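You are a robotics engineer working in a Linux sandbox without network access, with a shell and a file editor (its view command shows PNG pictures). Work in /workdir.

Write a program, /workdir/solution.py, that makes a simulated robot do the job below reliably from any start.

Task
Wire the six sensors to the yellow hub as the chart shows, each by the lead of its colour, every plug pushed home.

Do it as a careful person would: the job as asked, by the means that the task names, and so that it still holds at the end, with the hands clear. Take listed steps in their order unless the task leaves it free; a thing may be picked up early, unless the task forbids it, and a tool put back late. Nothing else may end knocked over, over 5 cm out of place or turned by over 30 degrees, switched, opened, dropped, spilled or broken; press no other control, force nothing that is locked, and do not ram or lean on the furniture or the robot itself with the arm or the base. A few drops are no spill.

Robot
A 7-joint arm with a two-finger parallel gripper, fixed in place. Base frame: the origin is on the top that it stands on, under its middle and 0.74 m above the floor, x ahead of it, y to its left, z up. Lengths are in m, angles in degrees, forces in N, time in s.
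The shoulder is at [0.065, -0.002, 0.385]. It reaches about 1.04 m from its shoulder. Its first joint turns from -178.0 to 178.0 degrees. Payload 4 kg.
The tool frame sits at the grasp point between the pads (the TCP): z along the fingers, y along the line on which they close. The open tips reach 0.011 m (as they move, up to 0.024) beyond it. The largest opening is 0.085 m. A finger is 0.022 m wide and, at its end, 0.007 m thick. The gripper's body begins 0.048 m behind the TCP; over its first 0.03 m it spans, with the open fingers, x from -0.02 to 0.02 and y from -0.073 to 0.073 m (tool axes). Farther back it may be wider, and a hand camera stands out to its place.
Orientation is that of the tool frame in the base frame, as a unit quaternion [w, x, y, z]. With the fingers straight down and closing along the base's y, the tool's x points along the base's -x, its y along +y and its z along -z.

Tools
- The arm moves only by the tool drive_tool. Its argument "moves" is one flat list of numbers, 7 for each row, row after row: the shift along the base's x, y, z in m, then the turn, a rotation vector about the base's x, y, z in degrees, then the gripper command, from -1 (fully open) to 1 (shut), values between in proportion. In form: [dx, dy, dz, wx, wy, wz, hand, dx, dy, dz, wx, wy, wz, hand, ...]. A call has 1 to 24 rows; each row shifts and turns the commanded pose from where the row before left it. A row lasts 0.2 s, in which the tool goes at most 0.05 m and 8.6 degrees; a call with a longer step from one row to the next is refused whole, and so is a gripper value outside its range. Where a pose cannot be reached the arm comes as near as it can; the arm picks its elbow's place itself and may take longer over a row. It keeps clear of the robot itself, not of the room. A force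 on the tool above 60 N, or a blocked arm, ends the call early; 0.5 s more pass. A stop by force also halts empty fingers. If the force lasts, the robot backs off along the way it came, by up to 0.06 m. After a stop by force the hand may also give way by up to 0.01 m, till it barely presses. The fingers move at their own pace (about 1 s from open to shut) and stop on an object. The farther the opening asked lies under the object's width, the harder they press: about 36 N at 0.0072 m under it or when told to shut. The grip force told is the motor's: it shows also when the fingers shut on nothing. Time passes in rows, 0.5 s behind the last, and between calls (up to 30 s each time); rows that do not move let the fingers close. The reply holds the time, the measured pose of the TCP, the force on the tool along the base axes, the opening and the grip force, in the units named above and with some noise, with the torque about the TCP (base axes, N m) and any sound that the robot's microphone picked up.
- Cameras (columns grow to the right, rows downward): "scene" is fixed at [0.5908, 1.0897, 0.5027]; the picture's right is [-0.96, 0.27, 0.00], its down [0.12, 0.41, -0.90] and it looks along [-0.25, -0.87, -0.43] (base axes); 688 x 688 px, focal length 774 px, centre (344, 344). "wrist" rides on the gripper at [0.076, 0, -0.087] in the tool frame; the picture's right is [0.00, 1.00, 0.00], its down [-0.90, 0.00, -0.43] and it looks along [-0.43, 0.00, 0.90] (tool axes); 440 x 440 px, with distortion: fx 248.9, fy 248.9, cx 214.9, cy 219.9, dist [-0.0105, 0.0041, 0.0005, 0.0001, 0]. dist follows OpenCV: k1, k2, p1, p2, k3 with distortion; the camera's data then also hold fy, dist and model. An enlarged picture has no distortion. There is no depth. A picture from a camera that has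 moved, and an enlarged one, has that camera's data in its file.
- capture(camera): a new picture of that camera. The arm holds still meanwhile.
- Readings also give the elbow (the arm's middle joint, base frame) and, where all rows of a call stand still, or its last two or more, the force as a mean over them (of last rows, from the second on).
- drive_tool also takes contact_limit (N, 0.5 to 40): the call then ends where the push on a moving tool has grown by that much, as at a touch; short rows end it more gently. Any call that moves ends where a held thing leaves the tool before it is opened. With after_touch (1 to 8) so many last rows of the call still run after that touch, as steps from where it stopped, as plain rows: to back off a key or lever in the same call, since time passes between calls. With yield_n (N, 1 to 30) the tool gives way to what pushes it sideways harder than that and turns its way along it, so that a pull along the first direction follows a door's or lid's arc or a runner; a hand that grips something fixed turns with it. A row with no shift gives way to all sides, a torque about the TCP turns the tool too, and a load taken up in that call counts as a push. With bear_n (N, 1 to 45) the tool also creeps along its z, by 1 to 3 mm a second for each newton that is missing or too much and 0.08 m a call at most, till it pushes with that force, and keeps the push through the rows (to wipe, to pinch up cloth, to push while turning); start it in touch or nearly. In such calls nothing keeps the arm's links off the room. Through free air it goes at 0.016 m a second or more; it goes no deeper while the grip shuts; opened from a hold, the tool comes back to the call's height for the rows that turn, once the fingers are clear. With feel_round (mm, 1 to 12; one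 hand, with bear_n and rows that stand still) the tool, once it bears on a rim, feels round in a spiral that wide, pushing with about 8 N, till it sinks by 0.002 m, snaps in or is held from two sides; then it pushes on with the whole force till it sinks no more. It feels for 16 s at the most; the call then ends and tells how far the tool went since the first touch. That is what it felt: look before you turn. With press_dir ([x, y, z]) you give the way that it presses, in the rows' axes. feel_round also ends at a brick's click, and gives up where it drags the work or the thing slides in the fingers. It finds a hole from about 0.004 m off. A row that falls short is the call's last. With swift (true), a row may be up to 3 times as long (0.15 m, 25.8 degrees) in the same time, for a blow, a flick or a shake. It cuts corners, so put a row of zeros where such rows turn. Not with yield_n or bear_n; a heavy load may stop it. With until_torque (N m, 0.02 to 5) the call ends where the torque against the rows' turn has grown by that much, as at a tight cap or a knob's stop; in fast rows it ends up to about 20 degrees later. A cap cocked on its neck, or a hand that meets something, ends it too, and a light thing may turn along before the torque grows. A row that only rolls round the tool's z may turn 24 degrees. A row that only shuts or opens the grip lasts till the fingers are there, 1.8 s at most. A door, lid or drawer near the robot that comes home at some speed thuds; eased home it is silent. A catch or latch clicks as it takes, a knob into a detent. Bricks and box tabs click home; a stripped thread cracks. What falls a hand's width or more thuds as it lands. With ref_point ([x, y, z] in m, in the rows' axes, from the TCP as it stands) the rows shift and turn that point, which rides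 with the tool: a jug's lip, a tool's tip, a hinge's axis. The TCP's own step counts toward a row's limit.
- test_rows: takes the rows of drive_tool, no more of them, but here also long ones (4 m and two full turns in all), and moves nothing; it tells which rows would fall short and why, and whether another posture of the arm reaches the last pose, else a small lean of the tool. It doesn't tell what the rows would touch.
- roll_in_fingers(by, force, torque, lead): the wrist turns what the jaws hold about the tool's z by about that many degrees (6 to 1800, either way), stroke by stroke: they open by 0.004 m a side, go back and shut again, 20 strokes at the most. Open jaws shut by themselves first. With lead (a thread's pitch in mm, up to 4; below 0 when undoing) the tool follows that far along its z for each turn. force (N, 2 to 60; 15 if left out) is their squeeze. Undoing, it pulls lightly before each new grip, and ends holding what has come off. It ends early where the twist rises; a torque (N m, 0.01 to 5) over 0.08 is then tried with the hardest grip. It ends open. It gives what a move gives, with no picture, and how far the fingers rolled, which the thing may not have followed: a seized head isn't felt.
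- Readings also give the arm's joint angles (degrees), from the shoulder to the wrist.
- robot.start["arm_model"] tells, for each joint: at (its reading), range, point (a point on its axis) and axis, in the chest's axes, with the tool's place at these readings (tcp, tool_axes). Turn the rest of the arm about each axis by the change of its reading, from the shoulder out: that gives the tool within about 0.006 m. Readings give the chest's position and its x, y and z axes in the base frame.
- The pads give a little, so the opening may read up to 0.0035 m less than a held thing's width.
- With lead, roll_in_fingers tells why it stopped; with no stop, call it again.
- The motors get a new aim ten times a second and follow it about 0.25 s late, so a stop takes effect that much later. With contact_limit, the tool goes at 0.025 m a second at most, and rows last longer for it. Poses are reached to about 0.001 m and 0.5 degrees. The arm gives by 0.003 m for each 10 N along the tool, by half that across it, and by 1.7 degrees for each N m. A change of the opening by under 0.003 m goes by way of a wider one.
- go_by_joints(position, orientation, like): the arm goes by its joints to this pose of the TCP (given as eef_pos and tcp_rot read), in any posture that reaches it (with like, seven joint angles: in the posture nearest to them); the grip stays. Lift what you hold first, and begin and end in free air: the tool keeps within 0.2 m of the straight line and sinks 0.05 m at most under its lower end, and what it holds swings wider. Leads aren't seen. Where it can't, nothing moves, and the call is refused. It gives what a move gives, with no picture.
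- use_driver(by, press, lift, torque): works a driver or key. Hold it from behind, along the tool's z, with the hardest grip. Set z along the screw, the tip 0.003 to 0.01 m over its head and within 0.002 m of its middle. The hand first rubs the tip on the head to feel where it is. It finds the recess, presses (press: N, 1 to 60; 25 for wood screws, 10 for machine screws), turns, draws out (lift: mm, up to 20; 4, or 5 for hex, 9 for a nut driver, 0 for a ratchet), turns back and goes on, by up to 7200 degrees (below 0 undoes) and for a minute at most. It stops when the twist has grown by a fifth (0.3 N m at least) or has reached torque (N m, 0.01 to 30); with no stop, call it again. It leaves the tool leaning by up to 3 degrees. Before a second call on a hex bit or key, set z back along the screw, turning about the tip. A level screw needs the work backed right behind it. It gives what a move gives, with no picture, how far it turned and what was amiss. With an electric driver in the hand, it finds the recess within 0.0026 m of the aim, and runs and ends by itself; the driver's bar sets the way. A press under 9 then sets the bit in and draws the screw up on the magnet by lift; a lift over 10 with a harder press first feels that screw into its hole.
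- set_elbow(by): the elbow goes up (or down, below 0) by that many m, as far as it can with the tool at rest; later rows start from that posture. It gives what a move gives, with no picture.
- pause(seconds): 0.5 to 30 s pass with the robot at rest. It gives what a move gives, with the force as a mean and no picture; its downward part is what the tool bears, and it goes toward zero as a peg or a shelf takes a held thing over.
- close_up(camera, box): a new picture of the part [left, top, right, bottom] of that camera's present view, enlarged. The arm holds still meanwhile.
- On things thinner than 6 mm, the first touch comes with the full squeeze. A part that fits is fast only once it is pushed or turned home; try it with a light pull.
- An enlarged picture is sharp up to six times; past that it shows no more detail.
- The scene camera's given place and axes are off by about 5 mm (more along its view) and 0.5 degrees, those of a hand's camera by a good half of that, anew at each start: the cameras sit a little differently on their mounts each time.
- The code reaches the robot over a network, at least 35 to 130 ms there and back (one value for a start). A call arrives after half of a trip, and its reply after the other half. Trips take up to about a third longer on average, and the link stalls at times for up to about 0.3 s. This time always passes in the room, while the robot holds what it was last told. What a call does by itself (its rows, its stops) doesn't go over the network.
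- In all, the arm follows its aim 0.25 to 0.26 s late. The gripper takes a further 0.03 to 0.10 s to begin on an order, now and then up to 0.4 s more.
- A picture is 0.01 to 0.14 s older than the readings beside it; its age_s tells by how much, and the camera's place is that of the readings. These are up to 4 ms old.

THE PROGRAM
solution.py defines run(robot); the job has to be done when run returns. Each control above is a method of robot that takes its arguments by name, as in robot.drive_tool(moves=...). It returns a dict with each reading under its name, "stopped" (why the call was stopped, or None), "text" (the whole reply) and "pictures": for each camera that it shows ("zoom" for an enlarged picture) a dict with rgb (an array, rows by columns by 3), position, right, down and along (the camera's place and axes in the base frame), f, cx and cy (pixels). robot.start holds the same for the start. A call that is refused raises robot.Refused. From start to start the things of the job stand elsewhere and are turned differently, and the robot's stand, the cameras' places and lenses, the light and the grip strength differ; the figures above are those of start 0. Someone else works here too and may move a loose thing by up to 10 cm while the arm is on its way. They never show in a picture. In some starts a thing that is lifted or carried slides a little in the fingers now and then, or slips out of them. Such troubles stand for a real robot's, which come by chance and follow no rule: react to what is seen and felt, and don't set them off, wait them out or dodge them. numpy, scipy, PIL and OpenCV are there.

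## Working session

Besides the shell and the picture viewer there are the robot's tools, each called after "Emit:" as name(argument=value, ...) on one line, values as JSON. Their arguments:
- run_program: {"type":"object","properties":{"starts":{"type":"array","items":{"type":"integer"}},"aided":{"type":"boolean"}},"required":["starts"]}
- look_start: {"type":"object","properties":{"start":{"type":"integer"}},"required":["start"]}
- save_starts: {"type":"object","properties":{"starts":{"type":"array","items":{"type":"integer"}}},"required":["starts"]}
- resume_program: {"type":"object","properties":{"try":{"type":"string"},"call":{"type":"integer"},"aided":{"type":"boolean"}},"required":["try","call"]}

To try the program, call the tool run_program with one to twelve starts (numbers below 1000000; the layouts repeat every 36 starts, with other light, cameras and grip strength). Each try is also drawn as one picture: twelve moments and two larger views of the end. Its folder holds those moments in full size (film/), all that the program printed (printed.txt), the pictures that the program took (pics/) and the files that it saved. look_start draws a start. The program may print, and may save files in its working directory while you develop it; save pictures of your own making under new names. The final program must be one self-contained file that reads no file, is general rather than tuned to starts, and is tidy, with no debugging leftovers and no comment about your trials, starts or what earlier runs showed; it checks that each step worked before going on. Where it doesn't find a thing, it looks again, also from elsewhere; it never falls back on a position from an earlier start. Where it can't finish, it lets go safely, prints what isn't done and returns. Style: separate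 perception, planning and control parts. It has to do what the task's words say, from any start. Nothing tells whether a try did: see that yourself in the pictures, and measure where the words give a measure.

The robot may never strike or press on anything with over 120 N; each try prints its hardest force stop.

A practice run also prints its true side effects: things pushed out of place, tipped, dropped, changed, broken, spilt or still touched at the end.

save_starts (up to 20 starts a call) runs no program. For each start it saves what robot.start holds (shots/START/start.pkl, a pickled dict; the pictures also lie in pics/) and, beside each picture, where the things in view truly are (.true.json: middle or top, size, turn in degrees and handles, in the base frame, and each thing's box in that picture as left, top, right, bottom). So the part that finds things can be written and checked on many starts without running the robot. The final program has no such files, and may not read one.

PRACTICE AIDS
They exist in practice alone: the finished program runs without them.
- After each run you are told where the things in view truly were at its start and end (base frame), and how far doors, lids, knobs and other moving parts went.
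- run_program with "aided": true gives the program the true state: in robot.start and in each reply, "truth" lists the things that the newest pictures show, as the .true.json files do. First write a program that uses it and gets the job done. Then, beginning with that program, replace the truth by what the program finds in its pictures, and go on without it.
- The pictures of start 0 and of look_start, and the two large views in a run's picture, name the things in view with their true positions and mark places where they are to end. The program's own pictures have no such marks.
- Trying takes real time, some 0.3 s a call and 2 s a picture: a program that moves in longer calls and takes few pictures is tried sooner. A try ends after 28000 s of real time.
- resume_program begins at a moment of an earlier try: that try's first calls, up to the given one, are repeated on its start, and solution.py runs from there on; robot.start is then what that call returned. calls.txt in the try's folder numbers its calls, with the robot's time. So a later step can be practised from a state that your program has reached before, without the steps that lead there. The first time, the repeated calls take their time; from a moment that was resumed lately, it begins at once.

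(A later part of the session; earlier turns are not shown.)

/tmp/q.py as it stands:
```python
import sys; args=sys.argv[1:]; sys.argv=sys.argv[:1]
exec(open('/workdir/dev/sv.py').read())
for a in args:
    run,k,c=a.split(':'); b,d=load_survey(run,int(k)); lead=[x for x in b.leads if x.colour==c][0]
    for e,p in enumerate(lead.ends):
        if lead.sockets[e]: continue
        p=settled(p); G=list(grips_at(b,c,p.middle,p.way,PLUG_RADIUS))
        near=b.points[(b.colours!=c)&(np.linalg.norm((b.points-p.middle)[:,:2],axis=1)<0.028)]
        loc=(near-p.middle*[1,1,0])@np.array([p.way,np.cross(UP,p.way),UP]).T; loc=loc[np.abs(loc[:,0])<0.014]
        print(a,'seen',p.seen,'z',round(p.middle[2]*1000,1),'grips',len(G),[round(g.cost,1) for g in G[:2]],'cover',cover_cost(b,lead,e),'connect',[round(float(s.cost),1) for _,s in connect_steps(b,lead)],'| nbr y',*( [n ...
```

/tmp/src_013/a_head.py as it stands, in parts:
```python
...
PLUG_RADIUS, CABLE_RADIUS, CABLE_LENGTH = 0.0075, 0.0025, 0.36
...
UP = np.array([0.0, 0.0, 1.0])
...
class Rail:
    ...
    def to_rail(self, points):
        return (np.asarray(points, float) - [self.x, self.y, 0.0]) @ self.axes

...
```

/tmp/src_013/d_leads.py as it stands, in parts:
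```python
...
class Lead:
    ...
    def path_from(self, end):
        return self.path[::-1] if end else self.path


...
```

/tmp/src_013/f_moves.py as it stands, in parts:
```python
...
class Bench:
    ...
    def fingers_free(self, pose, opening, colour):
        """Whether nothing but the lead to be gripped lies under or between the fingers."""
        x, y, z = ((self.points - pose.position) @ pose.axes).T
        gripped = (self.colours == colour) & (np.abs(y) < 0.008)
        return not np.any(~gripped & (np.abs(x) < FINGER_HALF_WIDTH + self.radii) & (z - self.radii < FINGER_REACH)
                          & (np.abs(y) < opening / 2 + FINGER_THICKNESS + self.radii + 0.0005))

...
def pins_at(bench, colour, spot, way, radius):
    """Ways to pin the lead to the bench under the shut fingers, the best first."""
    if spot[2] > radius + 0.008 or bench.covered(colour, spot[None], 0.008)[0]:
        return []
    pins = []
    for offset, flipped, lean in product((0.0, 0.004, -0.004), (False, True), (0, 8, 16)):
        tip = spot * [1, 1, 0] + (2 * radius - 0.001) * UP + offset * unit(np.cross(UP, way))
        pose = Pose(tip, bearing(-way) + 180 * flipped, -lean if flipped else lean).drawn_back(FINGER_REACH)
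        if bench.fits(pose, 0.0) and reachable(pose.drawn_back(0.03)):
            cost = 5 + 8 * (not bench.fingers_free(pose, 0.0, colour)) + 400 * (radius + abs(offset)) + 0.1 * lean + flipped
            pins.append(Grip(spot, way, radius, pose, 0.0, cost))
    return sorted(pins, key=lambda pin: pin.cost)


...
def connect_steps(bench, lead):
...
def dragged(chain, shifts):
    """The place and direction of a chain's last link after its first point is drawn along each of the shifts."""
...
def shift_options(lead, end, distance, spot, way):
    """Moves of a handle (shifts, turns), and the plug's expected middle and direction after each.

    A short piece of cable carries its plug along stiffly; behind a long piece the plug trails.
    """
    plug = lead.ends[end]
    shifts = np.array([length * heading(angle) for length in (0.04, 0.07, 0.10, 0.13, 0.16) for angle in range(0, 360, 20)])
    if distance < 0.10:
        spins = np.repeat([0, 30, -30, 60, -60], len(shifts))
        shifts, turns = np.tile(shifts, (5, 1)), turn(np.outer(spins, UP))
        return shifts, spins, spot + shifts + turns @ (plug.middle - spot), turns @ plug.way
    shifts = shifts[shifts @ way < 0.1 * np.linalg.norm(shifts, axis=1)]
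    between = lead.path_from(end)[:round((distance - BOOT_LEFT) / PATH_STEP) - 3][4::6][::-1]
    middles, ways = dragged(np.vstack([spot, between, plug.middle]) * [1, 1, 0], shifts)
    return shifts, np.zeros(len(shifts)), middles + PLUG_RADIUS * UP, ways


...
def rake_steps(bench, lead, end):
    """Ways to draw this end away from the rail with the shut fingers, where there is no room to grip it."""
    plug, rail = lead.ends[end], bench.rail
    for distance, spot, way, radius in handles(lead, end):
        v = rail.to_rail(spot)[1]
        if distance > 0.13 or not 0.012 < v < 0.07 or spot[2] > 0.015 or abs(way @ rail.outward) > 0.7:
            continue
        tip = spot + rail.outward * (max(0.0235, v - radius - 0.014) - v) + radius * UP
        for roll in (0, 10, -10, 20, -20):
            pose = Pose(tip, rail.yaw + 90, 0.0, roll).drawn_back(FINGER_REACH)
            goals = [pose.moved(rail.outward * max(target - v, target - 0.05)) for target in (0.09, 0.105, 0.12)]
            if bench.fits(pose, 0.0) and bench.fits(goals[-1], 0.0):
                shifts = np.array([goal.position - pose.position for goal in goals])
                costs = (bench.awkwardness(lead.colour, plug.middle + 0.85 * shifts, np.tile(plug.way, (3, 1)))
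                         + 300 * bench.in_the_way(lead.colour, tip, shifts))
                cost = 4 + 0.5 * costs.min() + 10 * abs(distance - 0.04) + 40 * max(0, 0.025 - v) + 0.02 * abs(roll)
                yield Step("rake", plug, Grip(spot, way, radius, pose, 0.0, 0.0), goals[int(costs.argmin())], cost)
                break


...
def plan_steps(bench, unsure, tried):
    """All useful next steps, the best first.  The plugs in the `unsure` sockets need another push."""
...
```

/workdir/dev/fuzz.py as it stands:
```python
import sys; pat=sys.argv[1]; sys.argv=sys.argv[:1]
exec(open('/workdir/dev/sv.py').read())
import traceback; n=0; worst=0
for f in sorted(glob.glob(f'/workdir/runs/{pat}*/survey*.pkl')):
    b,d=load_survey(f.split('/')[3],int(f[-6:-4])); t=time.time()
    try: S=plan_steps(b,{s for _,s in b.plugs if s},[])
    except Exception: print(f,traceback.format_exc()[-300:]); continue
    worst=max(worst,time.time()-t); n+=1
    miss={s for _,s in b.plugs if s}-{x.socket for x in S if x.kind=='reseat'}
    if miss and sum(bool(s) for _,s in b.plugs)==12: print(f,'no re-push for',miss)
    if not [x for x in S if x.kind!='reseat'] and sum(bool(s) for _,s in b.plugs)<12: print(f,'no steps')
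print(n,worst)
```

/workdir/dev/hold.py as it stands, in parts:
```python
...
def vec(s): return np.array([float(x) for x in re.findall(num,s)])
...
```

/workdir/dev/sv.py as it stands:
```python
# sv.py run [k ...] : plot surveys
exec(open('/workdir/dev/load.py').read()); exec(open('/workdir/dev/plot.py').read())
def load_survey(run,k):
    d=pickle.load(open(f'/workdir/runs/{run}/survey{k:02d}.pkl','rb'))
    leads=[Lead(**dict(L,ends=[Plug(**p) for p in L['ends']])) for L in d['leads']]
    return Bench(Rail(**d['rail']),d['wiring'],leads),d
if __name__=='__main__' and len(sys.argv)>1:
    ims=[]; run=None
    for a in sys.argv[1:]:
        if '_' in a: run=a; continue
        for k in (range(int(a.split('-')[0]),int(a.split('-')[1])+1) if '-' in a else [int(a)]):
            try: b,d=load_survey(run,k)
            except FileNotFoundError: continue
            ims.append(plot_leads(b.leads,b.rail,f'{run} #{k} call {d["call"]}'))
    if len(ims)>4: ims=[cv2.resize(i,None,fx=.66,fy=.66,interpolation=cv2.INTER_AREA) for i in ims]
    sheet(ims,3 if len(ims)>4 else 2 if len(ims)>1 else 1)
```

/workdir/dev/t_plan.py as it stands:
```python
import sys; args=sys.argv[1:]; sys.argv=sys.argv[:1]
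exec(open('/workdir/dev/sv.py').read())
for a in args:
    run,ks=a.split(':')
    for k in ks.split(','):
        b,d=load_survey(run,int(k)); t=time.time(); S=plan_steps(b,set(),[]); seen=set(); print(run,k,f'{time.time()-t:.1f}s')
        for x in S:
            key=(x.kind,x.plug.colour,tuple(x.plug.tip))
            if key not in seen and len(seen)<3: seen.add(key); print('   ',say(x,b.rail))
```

```bash
cd /workdir; cat > dev/effect.py <<'EOF'
# effect.py NNN : how each shift/rake moved its plug, and what came next
import sys; pat=sys.argv[1]; sys.argv=sys.argv[:1]
exec(open('/workdir/dev/hold.py').read())
from collections import defaultdict
T=defaultdict(list)
for f in sorted(glob.glob(f'/workdir/runs/{pat}*/log.txt')):
    run=f.split('/')[3]; steps={}
    for l in open(f):
        if l.startswith('SURVEY'): k=int(l.split()[1])
        if l.startswith('STEP'): steps[k]=l
    for k,l in steps.items():
        kind,c=l.split()[1:3]
        if kind not in('shift','rake'): continue
        P=[vec(x) for x in re.findall(r'\(([^)]*)\)',l)]; rad=float(re.search(r'rad([\d.]+)',l).group(1))
        b,_=load_survey(run,k+1); lead=[x for x in b.leads if x.colour==c][0]
        e=int(np.argmin([np.linalg.norm(b.rail.to_rail(p.middle)*1000-P[0])+1e3*bool(s) for p,s in zip(lead.ends,lead.sockets)]))
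        moved=np.linalg.norm((b.rail.to_rail(lead.ends[e].middle)*1000-P[0])[:2]); ok=min([s.cost for own,s in connect_steps(b,lead) if own==e],default=99)<6
        d=np.linalg.norm((P[1]-P[0])[:2])
        T[(kind,'plug' if rad>3 else 'cable','near' if d<100 else 'far')].append((np.linalg.norm((P[2]-P[1])[:2]),moved,ok))
for key,v in sorted(T.items()):
    v=np.array(v); print(key,len(v),'ok',v[:,2].mean().round(2),' '.join(f"{a:.0f}>{m:.0f}{'*' if o else ''}" for a,m,o in v))
EOF
python3 dev/effect.py '01[23]'
```

```text
('rake', 'cable', 'near') 19 ok 0.47 77>72 87>85 74>77 60>57* 70>81* 40>33* 70>83* 70>50 70>60 70>65* 40>40* 75>20* 86>81 86>78* 40>30 70>29 40>36 40>1 100>88*
('rake', 'plug', 'near') 18 ok 0.22 40>37* 130>2* 70>3 40>2* 100>6 40>9 40>9 40>7 40>2 40>3* 70>7 40>0 40>1 70>2 70>1 100>1 40>10 40>9
('shift', 'cable', 'far') 47 ok 0.4 40>17 40>25 130>149* 40>38 100>125* 130>127* 130>109* 40>12 70>67 130>144* 40>2 130>166* 70>46 160>190* 160>171* 40>34 160>204 160>312* 160>156* 160>180* 40>41 160>157* 70>7 70>31 40>14 160>200* 40>26 160>148 160>136* 160>175 70>13 130>135* 40>11 160>151 160>161 160>147* 70>68* 160>154 100>102 160>134 160>125 160>156* 160>143 130>79 160>161 70>56 160>158*
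('shift', 'cable', 'near') 48 ok 0.69 40>46 70>72* 70>76* 40>85* 100>100* 70>95* 40>24* 130>122* 100>97 70>72* 70>74* 130>169* 100>0 100>45 70>61* 100>101* 160>177* 39>21* 40>57* 36>89 40>40* 100>83* 40>69* 160>169* 40>20* 70>69* 160>167* 160>94 160>156* 70>89* 160>205* 40>7 130>148* 100>59 40>31 130>114 70>28* 40>4 70>0 70>1 70>65* 70>71* 100>98* 40>35* 130>93 130>113* 130>126* 70>62
('shift', 'plug', 'far') 1 ok 1.0 160>158*
('shift', 'plug', 'near') 14 ok 0.86 40>42* 100>98* 40>40* 70>69* 66>77* 70>72* 40>41* 100>96* 68>70* 40>38* 40>40 40>39 70>71* 40>42*
```

```bash
cd /workdir; python3 - <<'EOF'
def sub(p,a,b):
    s=open(p).read(); assert s.count(a)==1,(p,a,s.count(a)); open(p,'w').write(s.replace(a,b))
p='/workdir/src/f_moves.py'
sub(p,'''    """Ways to pin the lead to the bench under the shut fingers, the best first."""
    if spot[2] > radius + 0.008 or bench.covered''','''    """Ways to pin the cable to the bench under the shut fingers, the best first; a plug would roll away."""
    if radius > CABLE_RADIUS or spot[2] > 0.011 or bench.covered''')
sub(p,'''cost = 5 + 8 * (not bench.fingers_free(pose, 0.0, colour)) + 400 * (radius + abs(offset)) + 0.1 * lean + flipped''',
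'''cost = 5 + 8 * (not bench.fingers_free(pose, 0.0, colour)) + 400 * abs(offset) + 0.1 * lean + flipped''')
sub(p,'''    middles, ways = dragged(np.vstack([spot, between, plug.middle]) * [1, 1, 0], shifts)
''','''    taken_up = 0.02 * shifts / np.linalg.norm(shifts, axis=1, keepdims=True)
    middles, ways = dragged(np.vstack([spot, between, plug.middle]) * [1, 1, 0], shifts - taken_up)
''')
sub(p,'''behind a long piece the plug trails.''','''behind a long piece the plug trails, once the slack is out.''')
sub(p,'''        """Whether nothing but the lead to be gripped lies under or between the fingers."""
        x, y, z = ((self.points - pose.position) @ pose.axes).T
''','''        """Whether nothing but the lead to be gripped lies under or between the fingers; low cables give way."""
        low = (self.radii == CABLE_RADIUS) & (self.points[:, 2] < 0.009)
        points = self.points - np.outer(low * (self.points[:, 2] - CABLE_RADIUS), UP)
        x, y, z = ((points - pose.position) @ pose.axes).T
''')
EOF
cat > dev/diffplan.py <<'EOF'
# diffplan.py NNN : where the present planner (no history) differs in kind from the logged step
import sys; pat=sys.argv[1]; sys.argv=sys.argv[:1]
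exec(open('/workdir/dev/hold.py').read())
from collections import Counter
n=Counter()
for f in sorted(glob.glob(f'/workdir/runs/{pat}*/log.txt')):
    run=f.split('/')[3]
    for l in open(f):
        if l.startswith('SURVEY'): k=int(l.split()[1])
        if l.startswith('STEP') and l.split()[1] in('shift','rake'):
            b,_=load_survey(run,k); S=plan_steps(b,set(),[]); new=(S[0].kind,S[0].plug.colour) if S else None
            n[l.split()[1],new and new[0]]+=1
            if not S or new[0]=='connect': print(run,k,l.split()[1:3],'->',say(S[0],b.rail) if S else None)
print(n)
EOF
python3 dev/diffplan.py 013; python3 dev/t_plan.py 012_start13:17 012_start16:14,15;  python3 /tmp/q.py 013_start19:10:yellow 013_start19:{14,15,16}:red
```

```text
013_start13 12 ['rake', 'red'] -> connect red plug(39, 157) spot(39, 157, 8) y-171 p0 r0 z29.2 o27 -> 4 y90 r0 cost 1.0
013_start16 12 ['rake', 'orange'] -> connect orange plug(95, 220) spot(95, 220, 8) y177 p0 r-13 z27.2 o27 -> 2 y90 r0 cost 0.2
013_start16 16 ['rake', 'green'] -> connect green plug(-107, 183) spot(-107, 183, 8) y-24 p0 r-13 z27.2 o27 -> 1 y90 r0 cost -0.8
013_start17 3 ['shift', 'purple'] -> connect purple plug(10, 52) spot(10, 52, 10) y46 p8 r0 z30.5 o27 -> 5 y90 r0 cost -1.7
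013_start19 14 ['shift', 'red'] -> connect red plug(-66, 223) spot(-66, 223, 8) y159 p0 r-13 z27.2 o27 -> 4 y90 r0 cost -1.8
013_start19 15 ['shift', 'red'] -> connect red plug(-62, 222) spot(-62, 222, 8) y162 p0 r-13 z27.2 o27 -> 4 y90 r0 cost -1.8
013_start19 17 ['shift', 'red'] -> connect red plug(-221, 240) spot(-221, 240, 10) y-168 p15 r-18 z29.9 o27 -> 4 y90 r0 cost -0.3
013_start23 15 ['rake', 'green'] -> connect green plug(-72, 161) spot(-72, 161, 7) y-22 p0 r0 z29.2 o27 -> 1 y90 r0 cost 0.0
013_start24 7 ['shift', 'red'] -> connect red plug(-266, 197) spot(-266, 197, 7) y179 p8 r-13 z28.5 o27 -> 4 y90 r0 cost -0.5
013_start24 12 ['rake', 'blue'] -> connect blue plug(78, 151) spot(78, 151, 7) y-171 p0 r0 z29.2 o27 -> 6 y90 r0 cost 0.0
013_start24 13 ['shift', 'blue'] -> connect blue plug(77, 152) spot(77, 152, 7) y-171 p0 r13 z27.2 o27 -> 6 y90 r0 cost 0.2
Counter({('shift', 'shift'): 42, ('rake', 'rake'): 22, ('shift', 'rake'): 6, ('shift', 'connect'): 6, ('rake', 'connect'): 5, ('rake', 'shift'): 5})
012_start13 17 0.2s
    rake green plug(-104, 158) spot(-17, 154, 2) y-6 p0 r0 z28.0 o0 -> (60, 223) y-6 r0 cost 2.9
012_start16 14 0.1s
    rake green plug(-109, 174) spot(-71, 159, 7) y-20 p0 r0 z28.0 o0 -> (-17, 204) y-20 r0 cost 5.1
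    shift green plug(-109, 174) spot(115, 121, 30) y-14 p8 r0 z47.0 o17 -> (110, 81) y-14 r0 cost 8.6
012_start16 15 0.1s
013_start19:10:yellow seen True z 7.5 grips 0 [] cover 0.0 connect [] | nbr y
013_start19:14:red seen True z 7.5 grips 6 [np.float64(1.2), np.float64(1.6)] cover 0.0 connect [1.2] | nbr y 6.2 z [2.5 2.5 7. ]
013_start19:15:red seen True z 7.5 grips 8 [np.float64(1.2), np.float64(1.6)] cover 0.0 connect [1.2] | nbr y 7.6 z [2.5 2.5 6. ]
013_start19:16:red seen True z 7.5 grips 0 [] cover 0.0 connect [] | nbr y 11.3 z [ 2.5  6.7 10.1]
```

```bash
cd /workdir; python3 - <<'EOF'
def sub(p,a,b):
    s=open(p).read(); assert s.count(a)==1,(p,a,s.count(a)); open(p,'w').write(s.replace(a,b))
p='/workdir/src/f_moves.py'
sub(p,'spot[2] > 0.011 or bench.covered','spot[2] > 0.025 or bench.covered')
sub(p,'''            cost = 5 + 8 * (not bench.fingers_free(pose, 0.0, colour)) + 400 * abs(offset) + 0.1 * lean + flipped
''','''            crowded = not bench.fingers_free(pose, 0.0, colour)
            cost = 5 + 8 * crowded + 600 * max(spot[2] - 0.008, 0) + 400 * abs(offset) + 0.1 * lean + flipped
''')
sub(p,'''    """Ways to draw this end away from the rail with the shut fingers, where there is no room to grip it."""''',
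'''    """Ways to sweep this end away from the rail with the shut fingers, where there is no room to grip it."""''')
sub(p,'not 0.012 < v < 0.07 or','not 0.012 < v < 0.21 or')
sub(p,'''                cost = 4 + 0.5 * costs.min() + 10 * abs(distance - 0.04) + 40 * max(0, 0.025 - v) + 0.02 * abs(roll)
''','''                cost = 4 + 0.5 * costs.min() + 10 * abs(distance - 0.04) + 40 * max(0, 0.025 - v) + 0.02 * abs(roll)
                cost += (v > 0.07) * (3 + 3 * (not bench.fingers_free(pose, 0.0, lead.colour)))
''')
EOF
python3 dev/t_plan.py 012_start13:17,18,19 012_start16:14,15,16,17 013_start19:6,7; sed -i "s/if not S or new\[0\]=='connect'/if not S or (new[0]=='rake' and S[0].grip.spot@np.r_[0,0,0]==0 and abs(wrapped(S[0].grip.pose.yaw-b.rail.yaw-90))<0.01 and b.rail.to_rail(S[0].grip.spot)[1]>0.07)/" dev/diffplan.py; python3 dev/diffplan.py '01[23]'
```

```text
012_start13 17 0.2s
    rake green plug(-104, 158) spot(-17, 154, 2) y-6 p0 r0 z28.0 o0 -> (60, 223) y-6 r0 cost 2.9
012_start13 18 0.2s
    rake green plug(-105, 158) spot(-8, 153, 2) y-6 p0 r0 z28.0 o0 -> (69, 221) y-6 r0 cost 2.9
012_start13 19 0.2s
    rake green plug(-104, 158) spot(-8, 153, 2) y-5 p0 r0 z28.0 o0 -> (69, 221) y-5 r0 cost 2.9
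012_start16 14 0.2s
    rake green plug(-109, 174) spot(-71, 159, 7) y-20 p0 r0 z28.0 o0 -> (-17, 204) y-20 r0 cost 5.1
    shift green plug(-109, 174) spot(115, 121, 30) y-14 p8 r0 z47.0 o17 -> (110, 81) y-14 r0 cost 8.6
012_start16 15 0.3s
    rake green plug(-99, 168) spot(-99, 168, 8) y90 p0 r0 z39.0 o0 -> (-99, 186) y90 r0 cost 7.4
012_start16 16 0.3s
    rake green plug(-98, 168) spot(-98, 168, 8) y90 p0 r0 z39.0 o0 -> (-98, 187) y90 r0 cost 7.4
012_start16 17 0.3s
    rake green plug(-98, 168) spot(-98, 168, 8) y90 p0 r0 z39.0 o0 -> (-98, 186) y90 r0 cost 7.4
013_start19 6 0.7s
    shift yellow plug(-42, 144) spot(207, 129, 20) y-23 p0 r0 z36.7 o17 -> (219, 60) y-23 r0 cost 5.8
    rake yellow plug(-42, 144) spot(-42, 144, 8) y90 p0 r0 z39.0 o0 -> (-42, 192) y90 r0 cost 7.9
    connect orange plug(119, 213) spot(119, 213, 8) y173 p0 r0 z24.6 o27 -> 2 y90 r0 cost 8.6
013_start19 7 0.6s
    shift yellow plug(-36, 147) spot(194, 139, 13) y-14 p0 r0 z29.9 o17 -> (206, 70) y-14 r0 cost 5.9
    rake yellow plug(-36, 147) spot(-36, 147, 8) y90 p0 r0 z39.0 o0 -> (-36, 180) y90 r0 cost 7.8
    connect orange plug(119, 213) spot(119, 213, 8) y174 p0 r0 z24.6 o27 -> 2 y90 r0 cost 8.6
012_start8 3 ['shift', 'blue'] -> rake blue plug(116, 91) spot(43, 92, 9) y90 p0 r0 z35.7 o0 -> (43, 130) y90 r0 cost 4.6
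012_start8 4 ['shift', 'blue'] -> rake blue plug(83, 84) spot(31, 84, 9) y90 p0 r0 z35.1 o0 -> (31, 137) y90 r0 cost 4.1
013_start14 8 ['rake', 'yellow'] -> rake yellow plug(93, 187) spot(160, 205, 8) y90 p0 r0 z34.5 o0 -> (160, 258) y90 r0 cost 5.2
013_start14 11 ['rake', 'yellow'] -> rake yellow plug(94, 182) spot(160, 203, 8) y90 p0 r0 z34.7 o0 -> (160, 227) y90 r0 cost 4.3
013_start14 12 ['rake', 'yellow'] -> rake yellow plug(90, 189) spot(158, 208, 8) y90 p0 r0 z34.2 o0 -> (158, 232) y90 r0 cost 4.4
013_start23 14 ['rake', 'green'] -> rake green plug(-74, 160) spot(-74, 160, 7) y90 p0 r0 z39.0 o0 -> (-74, 208) y90 r0 cost 5.4
013_start24 4 ['shift', 'red'] -> rake red plug(54, 152) spot(-62, 130, 2) y90 p0 r0 z29.0 o0 -> (-62, 154) y90 r0 cost 5.4
Counter({('shift', 'shift'): 84, ('rake', 'rake'): 27, ('shift', 'rake'): 15, ('shift', 'connect'): 11, ('rake', 'connect'): 5, ('rake', 'shift'): 5})
```

```bash
cd /workdir; cat > /tmp/e2.py <<'EOF'
import sys; sys.argv=sys.argv[:1]
exec(open('/workdir/dev/hold.py').read())
R=[]
for f in sorted(glob.glob(f'/workdir/runs/01[23]*/log.txt')):
    run=f.split('/')[3]; steps={}
    for l in open(f):
        if l.startswith('SURVEY'): k=int(l.split()[1])
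        if l.startswith('STEP'): steps[k]=l
    for k,l in steps.items():
        kind,c=l.split()[1:3]
        if kind!='shift': continue
        P=[vec(x) for x in re.findall(r'\(([^)]*)\)',l)]
        a,_=load_survey(run,k); la=[x for x in a.leads if x.colour==c][0]
        if not any(la.sockets): continue
        e0=la.sockets.index(None); path=a.rail.to_rail(la.path_from(e0))*1000; i=np.argmin(np.linalg.norm((path-P[1])[:,:2],axis=1))
        b,_=load_survey(run,k+1); lead=[x for x in b.leads if x.colour==c][0]; e=lead.sockets.index(None)
        moved=np.linalg.norm((b.rail.to_rail(lead.ends[e].middle)*1000-P[0])[:2]); ok=min([s.cost for own,s in connect_steps(b,lead) if own==e],default=99)<6
        if i>=16: R.append((len(path)-i,f"{np.linalg.norm((P[2]-P[1])[:2]):.0f}>{moved:.0f}{'*' if ok else ''}"))
print(' '.join(f'{a}:{b}' for a,b in sorted(R)))
EOF
python3 /tmp/e2.py
```

```text
23:70>46 24:160>190* 24:40>2 24:40>25 25:40>11 25:40>17 26:100>125* 26:40>14 29:130>166* 29:70>13 30:40>12 30:70>67 33:100>102 33:160>125 33:40>26 33:40>41 33:70>68* 33:70>7 34:160>143 34:160>175* 34:160>204 37:40>34 37:40>38 38:130>135* 38:130>144* 38:130>149* 39:160>147* 39:160>180* 39:70>31 40:160>161 41:160>161 41:70>56 42:130>127* 42:160>154 43:130>109* 45:160>157* 46:160>156* 47:160>171* 49:160>134 49:160>156* 49:160>200* 50:160>312* 53:160>148 55:160>151* 56:130>79 56:160>158* 56:40>4* 56:40>46 57:40>20* 58:40>69* 59:130>122*
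```

```bash
cd /workdir; python3 - <<'EOF'
def sub(p,a,b):
    s=open(p).read(); assert s.count(a)==1,(p,a,s.count(a)); open(p,'w').write(s.replace(a,b))
p='/workdir/src/f_moves.py'
sub(p,'''    taken_up = 0.02 * shifts / np.linalg.norm(shifts, axis=1, keepdims=True)
    middles, ways = dragged(np.vstack([spot, between, plug.middle]) * [1, 1, 0], shifts - taken_up)
''','''    middles, ways = dragged(np.vstack([spot, between, plug.middle]) * [1, 1, 0], shifts)
''')
sub(p,'''    shifts = shifts[shifts @ way < 0.1 * np.linalg.norm(shifts, axis=1)]
''','''    lengths = np.linalg.norm(shifts, axis=1)
    shifts = shifts[(shifts @ way < 0.1 * lengths) & (lengths > 0.09)]
''')
sub(p,'''    A short piece of cable carries its plug along stiffly; behind a long piece the plug trails, once the slack is out.''',
'''    A short piece of cable carries its plug along stiffly; behind a long piece the plug trails, if the pull is long.''')
EOF
timeout 560 python3 dev/fuzz.py '01[23]'; python3 dev/t_plan.py 013_start19:6,7 012_start16:14; ./build.sh dev/tail.py
```

```text
473 2.274426221847534
013_start19 6 0.7s
    shift yellow plug(-42, 144) spot(135, 147, 9) y-15 p0 r0 z26.3 o12 -> (229, 182) y-15 r0 cost 6.4
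    rake yellow plug(-42, 144) spot(78, 155, 8) y-2 p0 r0 z28.0 o0 -> (178, 243) y-2 r0 cost 7.6
    connect orange plug(119, 213) spot(119, 213, 8) y173 p0 r0 z24.6 o27 -> 2 y90 r0 cost 8.6
013_start19 7 0.6s
    rake yellow plug(-36, 147) spot(82, 157, 6) y1 p0 r0 z28.0 o0 -> (182, 241) y1 r0 cost 5.6
    shift yellow plug(-36, 147) spot(157, 146, 8) y-16 p0 r6 z24.9 o17 -> (251, 178) y-16 r6 cost 6.3
    connect orange plug(119, 213) spot(119, 213, 8) y174 p0 r0 z24.6 o27 -> 2 y90 r0 cost 8.6
012_start16 14 0.2s
    rake green plug(-109, 174) spot(-71, 159, 7) y-20 p0 r0 z28.0 o0 -> (-17, 204) y-20 r0 cost 5.1
```

Emit:
run_program(starts=[25,26,27,28,29,30,31,32,33,35,0,1])

```text
start 25: the program ran to its end; ended at 1310 s after 843 calls; force stops 0; side effects: none; picture: runs/014_start25/film.png
truly, at the start (base frame, m): yellow lead middle [0.602, 0.423, 0.006]; yellow plug middle [0.806, 0.421, 0.008], turned 90.0 degrees; yellow plug middle [0.398, 0.419, 0.008], turned -89.0 degrees; green lead middle [0.528, 0.437, 0.005]; green plug middle [0.726, 0.393, 0.008], turned -98.0 degrees; green plug middle [0.338, 0.51, 0.008], turned 71.0 degrees; purple lead middle [0.638, 0.37, 0.003]; purple plug middle [0.841, 0.39, 0.008], turned 93.0 degrees; purple plug middle [0.434, 0.351, 0.008], turned 93.0 degrees; orange lead middle [0.53, 0.453, 0.003]; orange plug middle [0.732, 0.45, 0.008], turned 86.0 degrees; orange plug middle [0.326, 0.441, 0.008], turned 90.0 degrees; blue lead middle [0.386, 0.292, 0.003]; blue plug middle [0.591, 0.288, 0.008], turned 84.0 degrees; blue plug middle [0.182, 0.299, 0.008], turned 84.0 degrees; red lead middle [0.448, 0.405, 0.003]
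truly, at the end (base frame, m): yellow lead middle [0.665, 0.34, 0.039]; yellow plug middle [0.795, 0.256, 0.045], turned -176.0 degrees; yellow plug middle [0.539, 0.256, 0.045], turned 0.0 degrees; green lead middle [0.674, 0.362, 0.022]; green plug middle [0.74, 0.256, 0.045], turned -179.0 degrees; green plug middle [0.615, 0.256, 0.045], turned -180.0 degrees; purple lead middle [0.572, 0.349, 0.023]; purple plug middle [0.685, 0.256, 0.045], turned -32.0 degrees; purple plug middle [0.463, 0.256, 0.045], turned 51.0 degrees; orange lead middle [0.468, 0.352, 0.035]; orange plug middle [0.577, 0.256, 0.045], turned 53.0 degrees; orange plug middle [0.355, 0.256, 0.045], turned 2.0 degrees; blue lead middle [0.36, 0.361, 0.022]; blue plug middle [0.425, 0.256, 0.045], turned -180.0 degrees; blue plug middle [0.3, 0.256, 0.045], turned 104.0 degrees; red lead middle [0.374, 0.34, 0.023]
All twelve plugs are home.
surveys 23 calls 843 real 1567

start 26: the program ran to its end; ended at 976 s after 620 calls; force stops 0; side effects: none; picture: runs/014_start26/film.png
truly, at the start (base frame, m): yellow lead middle [0.489, 0.341, 0.003]; yellow plug middle [0.692, 0.356, 0.008], turned 90.0 degrees; yellow plug middle [0.284, 0.329, 0.008], turned 90.0 degrees; green lead middle [0.563, 0.31, 0.003]; green plug middle [0.768, 0.313, 0.008], turned 87.0 degrees; green plug middle [0.359, 0.31, 0.008], turned 87.0 degrees; purple lead middle [0.519, 0.216, 0.003]; purple plug middle [0.721, 0.189, 0.008], turned 78.0 degrees; purple plug middle [0.316, 0.245, 0.008], turned 79.0 degrees; orange lead middle [0.348, 0.384, 0.003]; orange plug middle [0.548, 0.426, 0.008], turned 98.0 degrees; orange plug middle [0.147, 0.345, 0.008], turned 98.0 degrees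; blue lead middle [0.435, 0.199, 0.004]; blue plug middle [0.638, 0.177, 0.008], turned 76.0 degrees; blue plug middle [0.231, 0.215, 0.008], turned 143.0 degrees; red lead middle [0.334, 0.212, 0.003]
truly, at the end (base frame, m): yellow lead middle [0.618, 0.245, 0.031]; yellow plug middle [0.745, 0.156, 0.045], turned -4.0 degrees; yellow plug middle [0.489, 0.156, 0.045], turned 137.0 degrees; green lead middle [0.629, 0.261, 0.023]; green plug middle [0.69, 0.156, 0.045], turned -52.0 degrees; green plug middle [0.565, 0.156, 0.045], turned -114.0 degrees; purple lead middle [0.543, 0.24, 0.031]; purple plug middle [0.635, 0.157, 0.045], turned 13.0 degrees; purple plug middle [0.413, 0.156, 0.045], turned -71.0 degrees; orange lead middle [0.415, 0.251, 0.03]; orange plug middle [0.527, 0.156, 0.045], turned 37.0 degrees; orange plug middle [0.305, 0.156, 0.045], turned 142.0 degrees; blue lead middle [0.312, 0.261, 0.022]; blue plug middle [0.375, 0.156, 0.045], turned -179.0 degrees; blue plug middle [0.25, 0.156, 0.045], turned 2.0 degrees; red lead middle [0.32, 0.239, 0.02]
All twelve plugs are home.
surveys 16 calls 620 real 1137

start 27: the program ran to its end; ended at 881 s after 568 calls; force stops 0; side effects: none; picture: runs/014_start27/film.png
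truly, at the start (base frame, m): yellow lead middle [0.526, 0.421, 0.003]; yellow plug middle [0.729, 0.393, 0.008], turned 71.0 degrees; yellow plug middle [0.327, 0.465, 0.008], turned 63.0 degrees; green lead middle [0.56, 0.49, 0.003]; green plug middle [0.764, 0.476, 0.008], turned 82.0 degrees; green plug middle [0.356, 0.507, 0.008], turned 82.0 degrees; purple lead middle [0.505, 0.322, 0.003]; purple plug middle [0.708, 0.35, 0.008], turned 91.0 degrees; purple plug middle [0.302, 0.3, 0.008], turned 88.0 degrees; orange lead middle [0.49, 0.475, 0.003]; orange plug middle [0.694, 0.464, 0.008], turned 83.0 degrees; orange plug middle [0.285, 0.489, 0.008], turned 83.0 degrees; blue lead middle [0.364, 0.293, 0.003]; blue plug middle [0.567, 0.317, 0.008], turned 92.0 degrees; blue plug middle [0.16, 0.272, 0.008], turned 92.0 degrees; red lead middle [0.382, 0.424, 0.003]
truly, at the end (base frame, m): yellow lead middle [0.617, 0.342, 0.027]; yellow plug middle [0.745, 0.256, 0.045], turned 0.0 degrees; yellow plug middle [0.489, 0.256, 0.045], turned -20.0 degrees; green lead middle [0.628, 0.362, 0.023]; green plug middle [0.69, 0.256, 0.045], turned -91.0 degrees; green plug middle [0.565, 0.256, 0.045], turned 1.0 degrees; purple lead middle [0.511, 0.346, 0.023]; purple plug middle [0.635, 0.256, 0.045], turned 146.0 degrees; purple plug middle [0.413, 0.256, 0.045], turned 2.0 degrees; orange lead middle [0.415, 0.351, 0.03]; orange plug middle [0.527, 0.256, 0.045], turned -65.0 degrees; orange plug middle [0.305, 0.256, 0.045], turned -7.0 degrees; blue lead middle [0.339, 0.348, 0.022]; blue plug middle [0.375, 0.256, 0.045], turned -3.0 degrees; blue plug middle [0.25, 0.256, 0.045], turned -3.0 degrees; red lead middle [0.323, 0.343, 0.03]
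All twelve plugs are home.
surveys 14 calls 568 real 1047

start 28: the program ran to its end; ended at 1225 s after 778 calls; force stops 0; side effects: none; picture: runs/014_start28/film.png
truly, at the start (base frame, m): yellow lead middle [0.571, 0.423, 0.003]; yellow plug middle [0.775, 0.437, 0.008], turned 90.0 degrees; yellow plug middle [0.367, 0.412, 0.008], turned 90.0 degrees; green lead middle [0.562, 0.498, 0.003]; green plug middle [0.766, 0.481, 0.008], turned 82.0 degrees; green plug middle [0.358, 0.517, 0.008], turned 81.0 degrees; purple lead middle [0.522, 0.355, 0.003]; purple plug middle [0.725, 0.376, 0.008], turned 92.0 degrees; purple plug middle [0.318, 0.337, 0.008], turned 92.0 degrees; orange lead middle [0.471, 0.474, 0.003]; orange plug middle [0.675, 0.463, 0.008], turned 83.0 degrees; orange plug middle [0.267, 0.488, 0.008], turned 83.0 degrees; blue lead middle [0.469, 0.294, 0.003]; blue plug middle [0.673, 0.311, 0.008], turned 98.0 degrees; blue plug middle [0.265, 0.281, 0.008], turned 96.0 degrees; red lead middle [0.391, 0.292, 0.005]
truly, at the end (base frame, m): yellow lead middle [0.665, 0.344, 0.029]; yellow plug middle [0.794, 0.257, 0.046], turned 11.0 degrees; yellow plug middle [0.539, 0.256, 0.045], turned -173.0 degrees; green lead middle [0.67, 0.361, 0.027]; green plug middle [0.74, 0.256, 0.045], turned -1.0 degrees; green plug middle [0.615, 0.256, 0.045], turned -4.0 degrees; purple lead middle [0.565, 0.347, 0.023]; purple plug middle [0.685, 0.256, 0.045], turned 20.0 degrees; purple plug middle [0.463, 0.256, 0.045], turned 139.0 degrees; orange lead middle [0.466, 0.35, 0.025]; orange plug middle [0.577, 0.256, 0.045], turned -139.0 degrees; orange plug middle [0.355, 0.256, 0.045], turned 94.0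 degrees; blue lead middle [0.392, 0.346, 0.024]; blue plug middle [0.425, 0.256, 0.046], turned 103.0 degrees; blue plug middle [0.3, 0.256, 0.045], turned 180.0 degrees; red lead middle [0.37, 0.342, 0.024]
All twelve plugs are home.
surveys 21 calls 778 real 1391

start 29: the program ran to its end; ended at 1019 s after 642 calls; force stops 0; side effects: none; picture: runs/014_start29/film.png
truly, at the start (base frame, m): yellow lead middle [0.532, 0.384, 0.003]; yellow plug middle [0.736, 0.394, 0.008], turned 89.0 degrees; yellow plug middle [0.328, 0.376, 0.008], turned 89.0 degrees; green lead middle [0.604, 0.459, 0.003]; green plug middle [0.809, 0.465, 0.008], turned 88.0 degrees; green plug middle [0.4, 0.456, 0.008], turned 87.0 degrees; purple lead middle [0.693, 0.213, 0.003]; purple plug middle [0.897, 0.221, 0.008], turned 78.0 degrees; purple plug middle [0.489, 0.2, 0.008], turned 85.0 degrees; orange lead middle [0.434, 0.43, 0.003]; orange plug middle [0.637, 0.404, 0.008], turned 79.0 degrees; orange plug middle [0.232, 0.458, 0.008], turned 79.0 degrees; blue lead middle [0.543, 0.289, 0.003]; blue plug middle [0.748, 0.287, 0.008], turned 85.0 degrees; blue plug middle [0.339, 0.295, 0.008], turned 85.0 degrees; red lead middle [0.357, 0.235, 0.003]
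truly, at the end (base frame, m): yellow lead middle [0.667, 0.293, 0.029]; yellow plug middle [0.795, 0.206, 0.045], turned 0.0 degrees; yellow plug middle [0.539, 0.206, 0.045], turned 15.0 degrees; green lead middle [0.678, 0.312, 0.026]; green plug middle [0.74, 0.206, 0.045], turned 174.0 degrees; green plug middle [0.615, 0.206, 0.045], turned 111.0 degrees; purple lead middle [0.572, 0.3, 0.024]; purple plug middle [0.685, 0.206, 0.045], turned 179.0 degrees; purple plug middle [0.463, 0.206, 0.045], turned 12.0 degrees; orange lead middle [0.466, 0.301, 0.03]; orange plug middle [0.577, 0.206, 0.045], turned -61.0 degrees; orange plug middle [0.355, 0.206, 0.045], turned 133.0 degrees; blue lead middle [0.362, 0.311, 0.023]; blue plug middle [0.425, 0.206, 0.045], turned 55.0 degrees; blue plug middle [0.3, 0.206, 0.045], turned -34.0 degrees; red lead middle [0.374, 0.291, 0.023]
All twelve plugs are home.
surveys 16 calls 642 real 1154

start 30: the program ran to its end; ended at 1012 s after 616 calls; force stops 0; side effects: none; picture: runs/014_start30/film.png
truly, at the start (base frame, m): yellow lead middle [0.474, 0.308, 0.003]; yellow plug middle [0.678, 0.313, 0.008], turned 87.0 degrees; yellow plug middle [0.269, 0.306, 0.008], turned 87.0 degrees; green lead middle [0.587, 0.415, 0.003]; green plug middle [0.79, 0.422, 0.008], turned 91.0 degrees; green plug middle [0.386, 0.445, 0.008], turned 70.0 degrees; purple lead middle [0.553, 0.258, 0.003]; purple plug middle [0.756, 0.281, 0.008], turned 92.0 degrees; purple plug middle [0.349, 0.239, 0.008], turned 92.0 degrees; orange lead middle [0.352, 0.386, 0.003]; orange plug middle [0.553, 0.349, 0.008], turned 78.0 degrees; orange plug middle [0.152, 0.426, 0.008], turned 78.0 degrees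; blue lead middle [0.355, 0.199, 0.003]; blue plug middle [0.559, 0.18, 0.008], turned 80.0 degrees; blue plug middle [0.152, 0.22, 0.008], turned 80.0 degrees; red lead middle [0.363, 0.259, 0.003]
truly, at the end (base frame, m): yellow lead middle [0.617, 0.242, 0.027]; yellow plug middle [0.745, 0.156, 0.045], turned 61.0 degrees; yellow plug middle [0.489, 0.156, 0.045], turned 179.0 degrees; green lead middle [0.623, 0.261, 0.024]; green plug middle [0.69, 0.156, 0.045], turned 108.0 degrees; green plug middle [0.565, 0.156, 0.045], turned 66.0 degrees; purple lead middle [0.515, 0.245, 0.021]; purple plug middle [0.635, 0.156, 0.045], turned 56.0 degrees; purple plug middle [0.413, 0.156, 0.045], turned -180.0 degrees; orange lead middle [0.415, 0.251, 0.029]; orange plug middle [0.527, 0.156, 0.045], turned 172.0 degrees; orange plug middle [0.305, 0.156, 0.045], turned 154.0 degrees; blue lead middle [0.344, 0.247, 0.024]; blue plug middle [0.375, 0.156, 0.045], turned 180.0 degrees; blue plug middle [0.25, 0.156, 0.045], turned 1.0 degrees; red lead middle [0.323, 0.243, 0.03]
All twelve plugs are home.
surveys 16 calls 616 real 1135

start 31: the program ran to its end; ended at 1090 s after 697 calls; force stops 0; side effects: none; picture: runs/014_start31/film.png
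truly, at the start (base frame, m): yellow lead middle [0.546, 0.376, 0.003]; yellow plug middle [0.75, 0.362, 0.008], turned 82.0 degrees; yellow plug middle [0.342, 0.392, 0.008], turned 82.0 degrees; green lead middle [0.595, 0.461, 0.003]; green plug middle [0.799, 0.452, 0.008], turned 84.0 degrees; green plug middle [0.391, 0.472, 0.008], turned 83.0 degrees; purple lead middle [0.482, 0.248, 0.004]; purple plug middle [0.685, 0.267, 0.008], turned 78.0 degrees; purple plug middle [0.282, 0.207, 0.008], turned -164.0 degrees; orange lead middle [0.46, 0.422, 0.003]; orange plug middle [0.664, 0.414, 0.008], turned 84.0 degrees; orange plug middle [0.255, 0.433, 0.008], turned 84.0 degrees; blue lead middle [0.368, 0.242, 0.004]; blue plug middle [0.568, 0.275, 0.008], turned 107.0 degrees; blue plug middle [0.166, 0.237, 0.008], turned -99.0 degrees; red lead middle [0.407, 0.354, 0.003]
truly, at the end (base frame, m): yellow lead middle [0.618, 0.292, 0.027]; yellow plug middle [0.745, 0.206, 0.045], turned -1.0 degrees; yellow plug middle [0.489, 0.206, 0.045], turned 0.0 degrees; green lead middle [0.609, 0.307, 0.025]; green plug middle [0.69, 0.206, 0.045], turned 21.0 degrees; green plug middle [0.565, 0.206, 0.045], turned 81.0 degrees; purple lead middle [0.507, 0.29, 0.026]; purple plug middle [0.635, 0.206, 0.045], turned -150.0 degrees; purple plug middle [0.413, 0.206, 0.045], turned -180.0 degrees; orange lead middle [0.415, 0.301, 0.029]; orange plug middle [0.527, 0.206, 0.045], turned -16.0 degrees; orange plug middle [0.305, 0.206, 0.045], turned -145.0 degrees; blue lead middle [0.334, 0.302, 0.021]; blue plug middle [0.375, 0.206, 0.045], turned 3.0 degrees; blue plug middle [0.25, 0.206, 0.045], turned 8.0 degrees; red lead middle [0.322, 0.293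, 0.029]
All twelve plugs are home.
surveys 18 calls 697 real 1276

start 32: the program ran to its end; ended at 1023 s after 622 calls; force stops 0; side effects: none; picture: runs/014_start32/film.png
truly, at the start (base frame, m): yellow lead middle [0.614, 0.426, 0.003]; yellow plug middle [0.818, 0.441, 0.008], turned 90.0 degrees; yellow plug middle [0.41, 0.415, 0.008], turned 90.0 degrees; green lead middle [0.542, 0.515, 0.003]; green plug middle [0.746, 0.521, 0.008], turned 88.0 degrees; green plug middle [0.337, 0.512, 0.008], turned 93.0 degrees; purple lead middle [0.49, 0.334, 0.003]; purple plug middle [0.694, 0.337, 0.008], turned 87.0 degrees; purple plug middle [0.285, 0.334, 0.008], turned 87.0 degrees; orange lead middle [0.339, 0.487, 0.003]; orange plug middle [0.54, 0.521, 0.008], turned -169.0 degrees; orange plug middle [0.136, 0.459, 0.008], turned 95.0 degrees; blue lead middle [0.406, 0.288, 0.003]; blue plug middle [0.61, 0.293, 0.008], turned 86.0 degrees; blue plug middle [0.201, 0.287, 0.008], turned 87.0 degrees; red lead middle [0.436, 0.387, 0.003]
truly, at the end (base frame, m): yellow lead middle [0.611, 0.342, 0.027]; yellow plug middle [0.745, 0.256, 0.045], turned -179.0 degrees; yellow plug middle [0.489, 0.256, 0.045], turned 180.0 degrees; green lead middle [0.625, 0.363, 0.024]; green plug middle [0.69, 0.256, 0.045], turned -174.0 degrees; green plug middle [0.565, 0.256, 0.045], turned 138.0 degrees; purple lead middle [0.515, 0.347, 0.022]; purple plug middle [0.635, 0.256, 0.045], turned -157.0 degrees; purple plug middle [0.413, 0.256, 0.045], turned -140.0 degrees; orange lead middle [0.415, 0.351, 0.03]; orange plug middle [0.527, 0.256, 0.045], turned 90.0 degrees; orange plug middle [0.305, 0.256, 0.045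], turned 1.0 degrees; blue lead middle [0.345, 0.347, 0.026]; blue plug middle [0.375, 0.256, 0.045], turned 58.0 degrees; blue plug middle [0.25, 0.256, 0.045], turned 1.0 degrees; red lead middle [0.323, 0.344, 0.031]
All twelve plugs are home.
surveys 16 calls 622 real 1159

start 33: the program ran to its end; ended at 1047 s after 663 calls; force stops 0; side effects: none; picture: runs/014_start33/film.png
truly, at the start (base frame, m): yellow lead middle [0.522, 0.23, 0.003]; yellow plug middle [0.724, 0.263, 0.008], turned 100.0 degrees; yellow plug middle [0.32, 0.199, 0.008], turned 105.0 degrees; green lead middle [0.629, 0.37, 0.003]; green plug middle [0.834, 0.375, 0.008], turned 88.0 degrees; green plug middle [0.425, 0.368, 0.008], turned 87.0 degrees; purple lead middle [0.535, 0.261, 0.004]; purple plug middle [0.734, 0.22, 0.008], turned 98.0 degrees; purple plug middle [0.332, 0.272, 0.008], turned 97.0 degrees; orange lead middle [0.472, 0.329, 0.003]; orange plug middle [0.676, 0.314, 0.008], turned 82.0 degrees; orange plug middle [0.268, 0.346, 0.008], turned 82.0 degrees; blue lead middle [0.421, 0.171, 0.003]; blue plug middle [0.626, 0.158, 0.008], turned 82.0 degrees; blue plug middle [0.218, 0.187, 0.008], turned 82.0 degrees; red lead middle [0.383, 0.232, 0.005]
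truly, at the end (base frame, m): yellow lead middle [0.667, 0.193, 0.028]; yellow plug middle [0.795, 0.106, 0.045], turned 0.0 degrees; yellow plug middle [0.539, 0.106, 0.045], turned 63.0 degrees; green lead middle [0.663, 0.208, 0.026]; green plug middle [0.74, 0.106, 0.045], turned 125.0 degrees; green plug middle [0.615, 0.106, 0.045], turned 155.0 degrees; purple lead middle [0.572, 0.2, 0.024]; purple plug middle [0.685, 0.106, 0.045], turned 34.0 degrees; purple plug middle [0.463, 0.106, 0.045], turned 1.0 degrees; orange lead middle [0.465, 0.201, 0.029]; orange plug middle [0.577, 0.106, 0.045], turned 145.0 degrees; orange plug middle [0.355, 0.106, 0.045], turned 157.0 degrees; blue lead middle [0.363, 0.211, 0.023]; blue plug middle [0.425, 0.106, 0.045], turned 119.0 degrees; blue plug middle [0.3, 0.106, 0.045], turned 47.0 degrees; red lead middle [0.372, 0.19, 0.026]
blue lead: there is no room to grip the plug; looking again
blue lead: there is no room to grip the plug; looking again
All twelve plugs are home.
surveys 18 calls 663 real 1193

start 35: the program ran to its end; ended at 1171 s after 788 calls; force stops 0; side effects: none; picture: runs/014_start35/film.png
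truly, at the start (base frame, m): yellow lead middle [0.683, 0.309, 0.003]; yellow plug middle [0.887, 0.301, 0.008], turned 85.0 degrees; yellow plug middle [0.479, 0.32, 0.008], turned 85.0 degrees; green lead middle [0.533, 0.391, 0.003]; green plug middle [0.737, 0.401, 0.008], turned 89.0 degrees; green plug middle [0.329, 0.384, 0.008], turned 88.0 degrees; purple lead middle [0.672, 0.175, 0.003]; purple plug middle [0.876, 0.178, 0.008], turned 86.0 degrees; purple plug middle [0.469, 0.157, 0.008], turned 99.0 degrees; orange lead middle [0.436, 0.405, 0.003]; orange plug middle [0.639, 0.426, 0.008], turned 92.0 degrees; orange plug middle [0.232, 0.386, 0.008], turned 92.0 degrees; blue lead middle [0.532, 0.253, 0.003]; blue plug middle [0.732, 0.295, 0.008], turned 96.0 degrees; blue plug middle [0.331, 0.213, 0.008], turned 97.0 degrees; red lead middle [0.412, 0.186, 0.003]
truly, at the end (base frame, m): yellow lead middle [0.666, 0.242, 0.027]; yellow plug middle [0.795, 0.156, 0.044], turned -61.0 degrees; yellow plug middle [0.539, 0.156, 0.045], turned 81.0 degrees; green lead middle [0.678, 0.261, 0.024]; green plug middle [0.74, 0.156, 0.045], turned -174.0 degrees; green plug middle [0.615, 0.156, 0.045], turned 165.0 degrees; purple lead middle [0.56, 0.245, 0.025]; purple plug middle [0.685, 0.156, 0.045], turned 157.0 degrees; purple plug middle [0.463, 0.156, 0.045], turned 5.0 degrees; orange lead middle [0.466, 0.251, 0.027]; orange plug middle [0.577, 0.156, 0.045], turned -168.0 degrees; orange plug middle [0.355, 0.156, 0.044], turned 76.0 degrees; blue lead middle [0.388, 0.249, 0.021]; blue plug middle [0.425, 0.156, 0.045], turned -180.0 degrees; blue plug middle [0.3, 0.156, 0.045], turned 120.0 degrees; red lead middle [0.372, 0.241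, 0.025]
All twelve plugs are home.
surveys 20 calls 788 real 1309

start 0: the program ran to its end; ended at 2070 s after 1353 calls; force stops 0; side effects: none; picture: runs/014_start0/film.png
truly, at the start (base frame, m): yellow lead middle [0.361, 0.24, 0.003]; yellow plug middle [0.493, 0.395, 0.008], turned 139.0 degrees; yellow plug middle [0.23, 0.084, 0.008], turned 145.0 degrees; green lead middle [0.368, 0.428, 0.003]; green plug middle [0.507, 0.577, 0.008], turned 132.0 degrees; green plug middle [0.209, 0.302, 0.008], turned 112.0 degrees; purple lead middle [0.535, 0.299, 0.003]; purple plug middle [0.685, 0.437, 0.008], turned 122.0 degrees; purple plug middle [0.382, 0.162, 0.008], turned 124.0 degrees; orange lead middle [0.309, 0.326, 0.003]; orange plug middle [0.463, 0.46, 0.008], turned 128.0 degrees; orange plug middle [0.152, 0.194, 0.008], turned 127.0 degrees; blue lead middle [0.353, 0.103, 0.003]; blue plug middle [0.502, 0.242, 0.008], turned 123.0 degrees; blue plug middle [0.205, -0.039, 0.008], turned 127.0 degrees; red lead middle [0.304, 0.173, 0.004]
truly, at the end (base frame, m): yellow lead middle [0.498, 0.327, 0.033]; yellow plug middle [0.629, 0.354, 0.044], turned 12.0 degrees; yellow plug middle [0.448, 0.173, 0.045], turned 104.0 degrees; green lead middle [0.472, 0.346, 0.025]; green plug middle [0.59, 0.315, 0.045], turned 120.0 degrees; green plug middle [0.502, 0.227, 0.045], turned 96.0 degrees; purple lead middle [0.405, 0.261, 0.02]; purple plug middle [0.551, 0.276, 0.045], turned 88.0 degrees; purple plug middle [0.394, 0.119, 0.045], turned 48.0 degrees; orange lead middle [0.332, 0.19, 0.029]; orange plug middle [0.475, 0.2, 0.045], turned 30.0 degrees; orange plug middle [0.318, 0.043, 0.045],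 turned 48.0 degrees; blue lead middle [0.253, 0.125, 0.022]; blue plug middle [0.367, 0.092, 0.045], turned -136.0 degrees; blue plug middle [0.279, 0.004, 0.045], turned 48.0 degrees; red lead middle [0.293, 0.119, 0.031]
All twelve plugs are home.
surveys 37 calls 1353 real 2356

start 1: the program ran to its end; ended at 1124 s after 775 calls; force stops 0; side effects: none; picture: runs/014_start1/film.png
truly, at the start (base frame, m): yellow lead middle [0.554, -0.202, 0.003]; yellow plug middle [0.692, -0.353, 0.008], turned 36.0 degrees; yellow plug middle [0.396, -0.075, 0.008], turned 57.0 degrees; green lead middle [0.637, -0.139, 0.003]; green plug middle [0.765, -0.299, 0.008], turned 35.0 degrees; green plug middle [0.512, 0.023, 0.008], turned 34.0 degrees; purple lead middle [0.481, -0.263, 0.004]; purple plug middle [0.651, -0.375, 0.008], turned 55.0 degrees; purple plug middle [0.313, -0.147, 0.008], turned 53.0 degrees; orange lead middle [0.528, -0.113, 0.003]; orange plug middle [0.688, -0.24, 0.008], turned 38.0 degrees; orange plug middle [0.369, 0.016, 0.008], turned 39.0 degrees; blue lead middle [0.453, -0.244, 0.003]; blue plug middle [0.584, -0.399, 0.008], turned 51.0 degrees; blue plug middle [0.328, -0.084, 0.008], turned 51.0 degrees; red lead middle [0.459, -0.152, 0.003]
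truly, at the end (base frame, m): yellow lead middle [0.607, -0.335, 0.029]; yellow plug middle [0.637, -0.487, 0.045], turned -46.0 degrees; yellow plug middle [0.456, -0.307, 0.045], turned -38.0 degrees; green lead middle [0.629, -0.33, 0.025]; green plug middle [0.598, -0.449, 0.045], turned -51.0 degrees; green plug middle [0.51, -0.36, 0.045], turned -176.0 degrees; purple lead middle [0.546, -0.265, 0.022]; purple plug middle [0.559, -0.41, 0.045], turned -95.0 degrees; purple plug middle [0.402, -0.253, 0.045], turned -27.0 degrees; orange lead middle [0.471, -0.188, 0.025]; orange plug middle [0.482, -0.333, 0.045], turned -62.0 degrees; orange plug middle [0.326, -0.177, 0.045], turned 124.0 degrees; blue lead middle [0.405, -0.12, 0.02]; blue plug middle [0.375, -0.226, 0.045], turned -47.0 degrees; blue plug middle [0.286, -0.137, 0.044], turned 1.0 degrees; red lead middle [0.399, -0.127, 0.03]
All twelve plugs are home.
surveys 18 calls 775 real 1249
```

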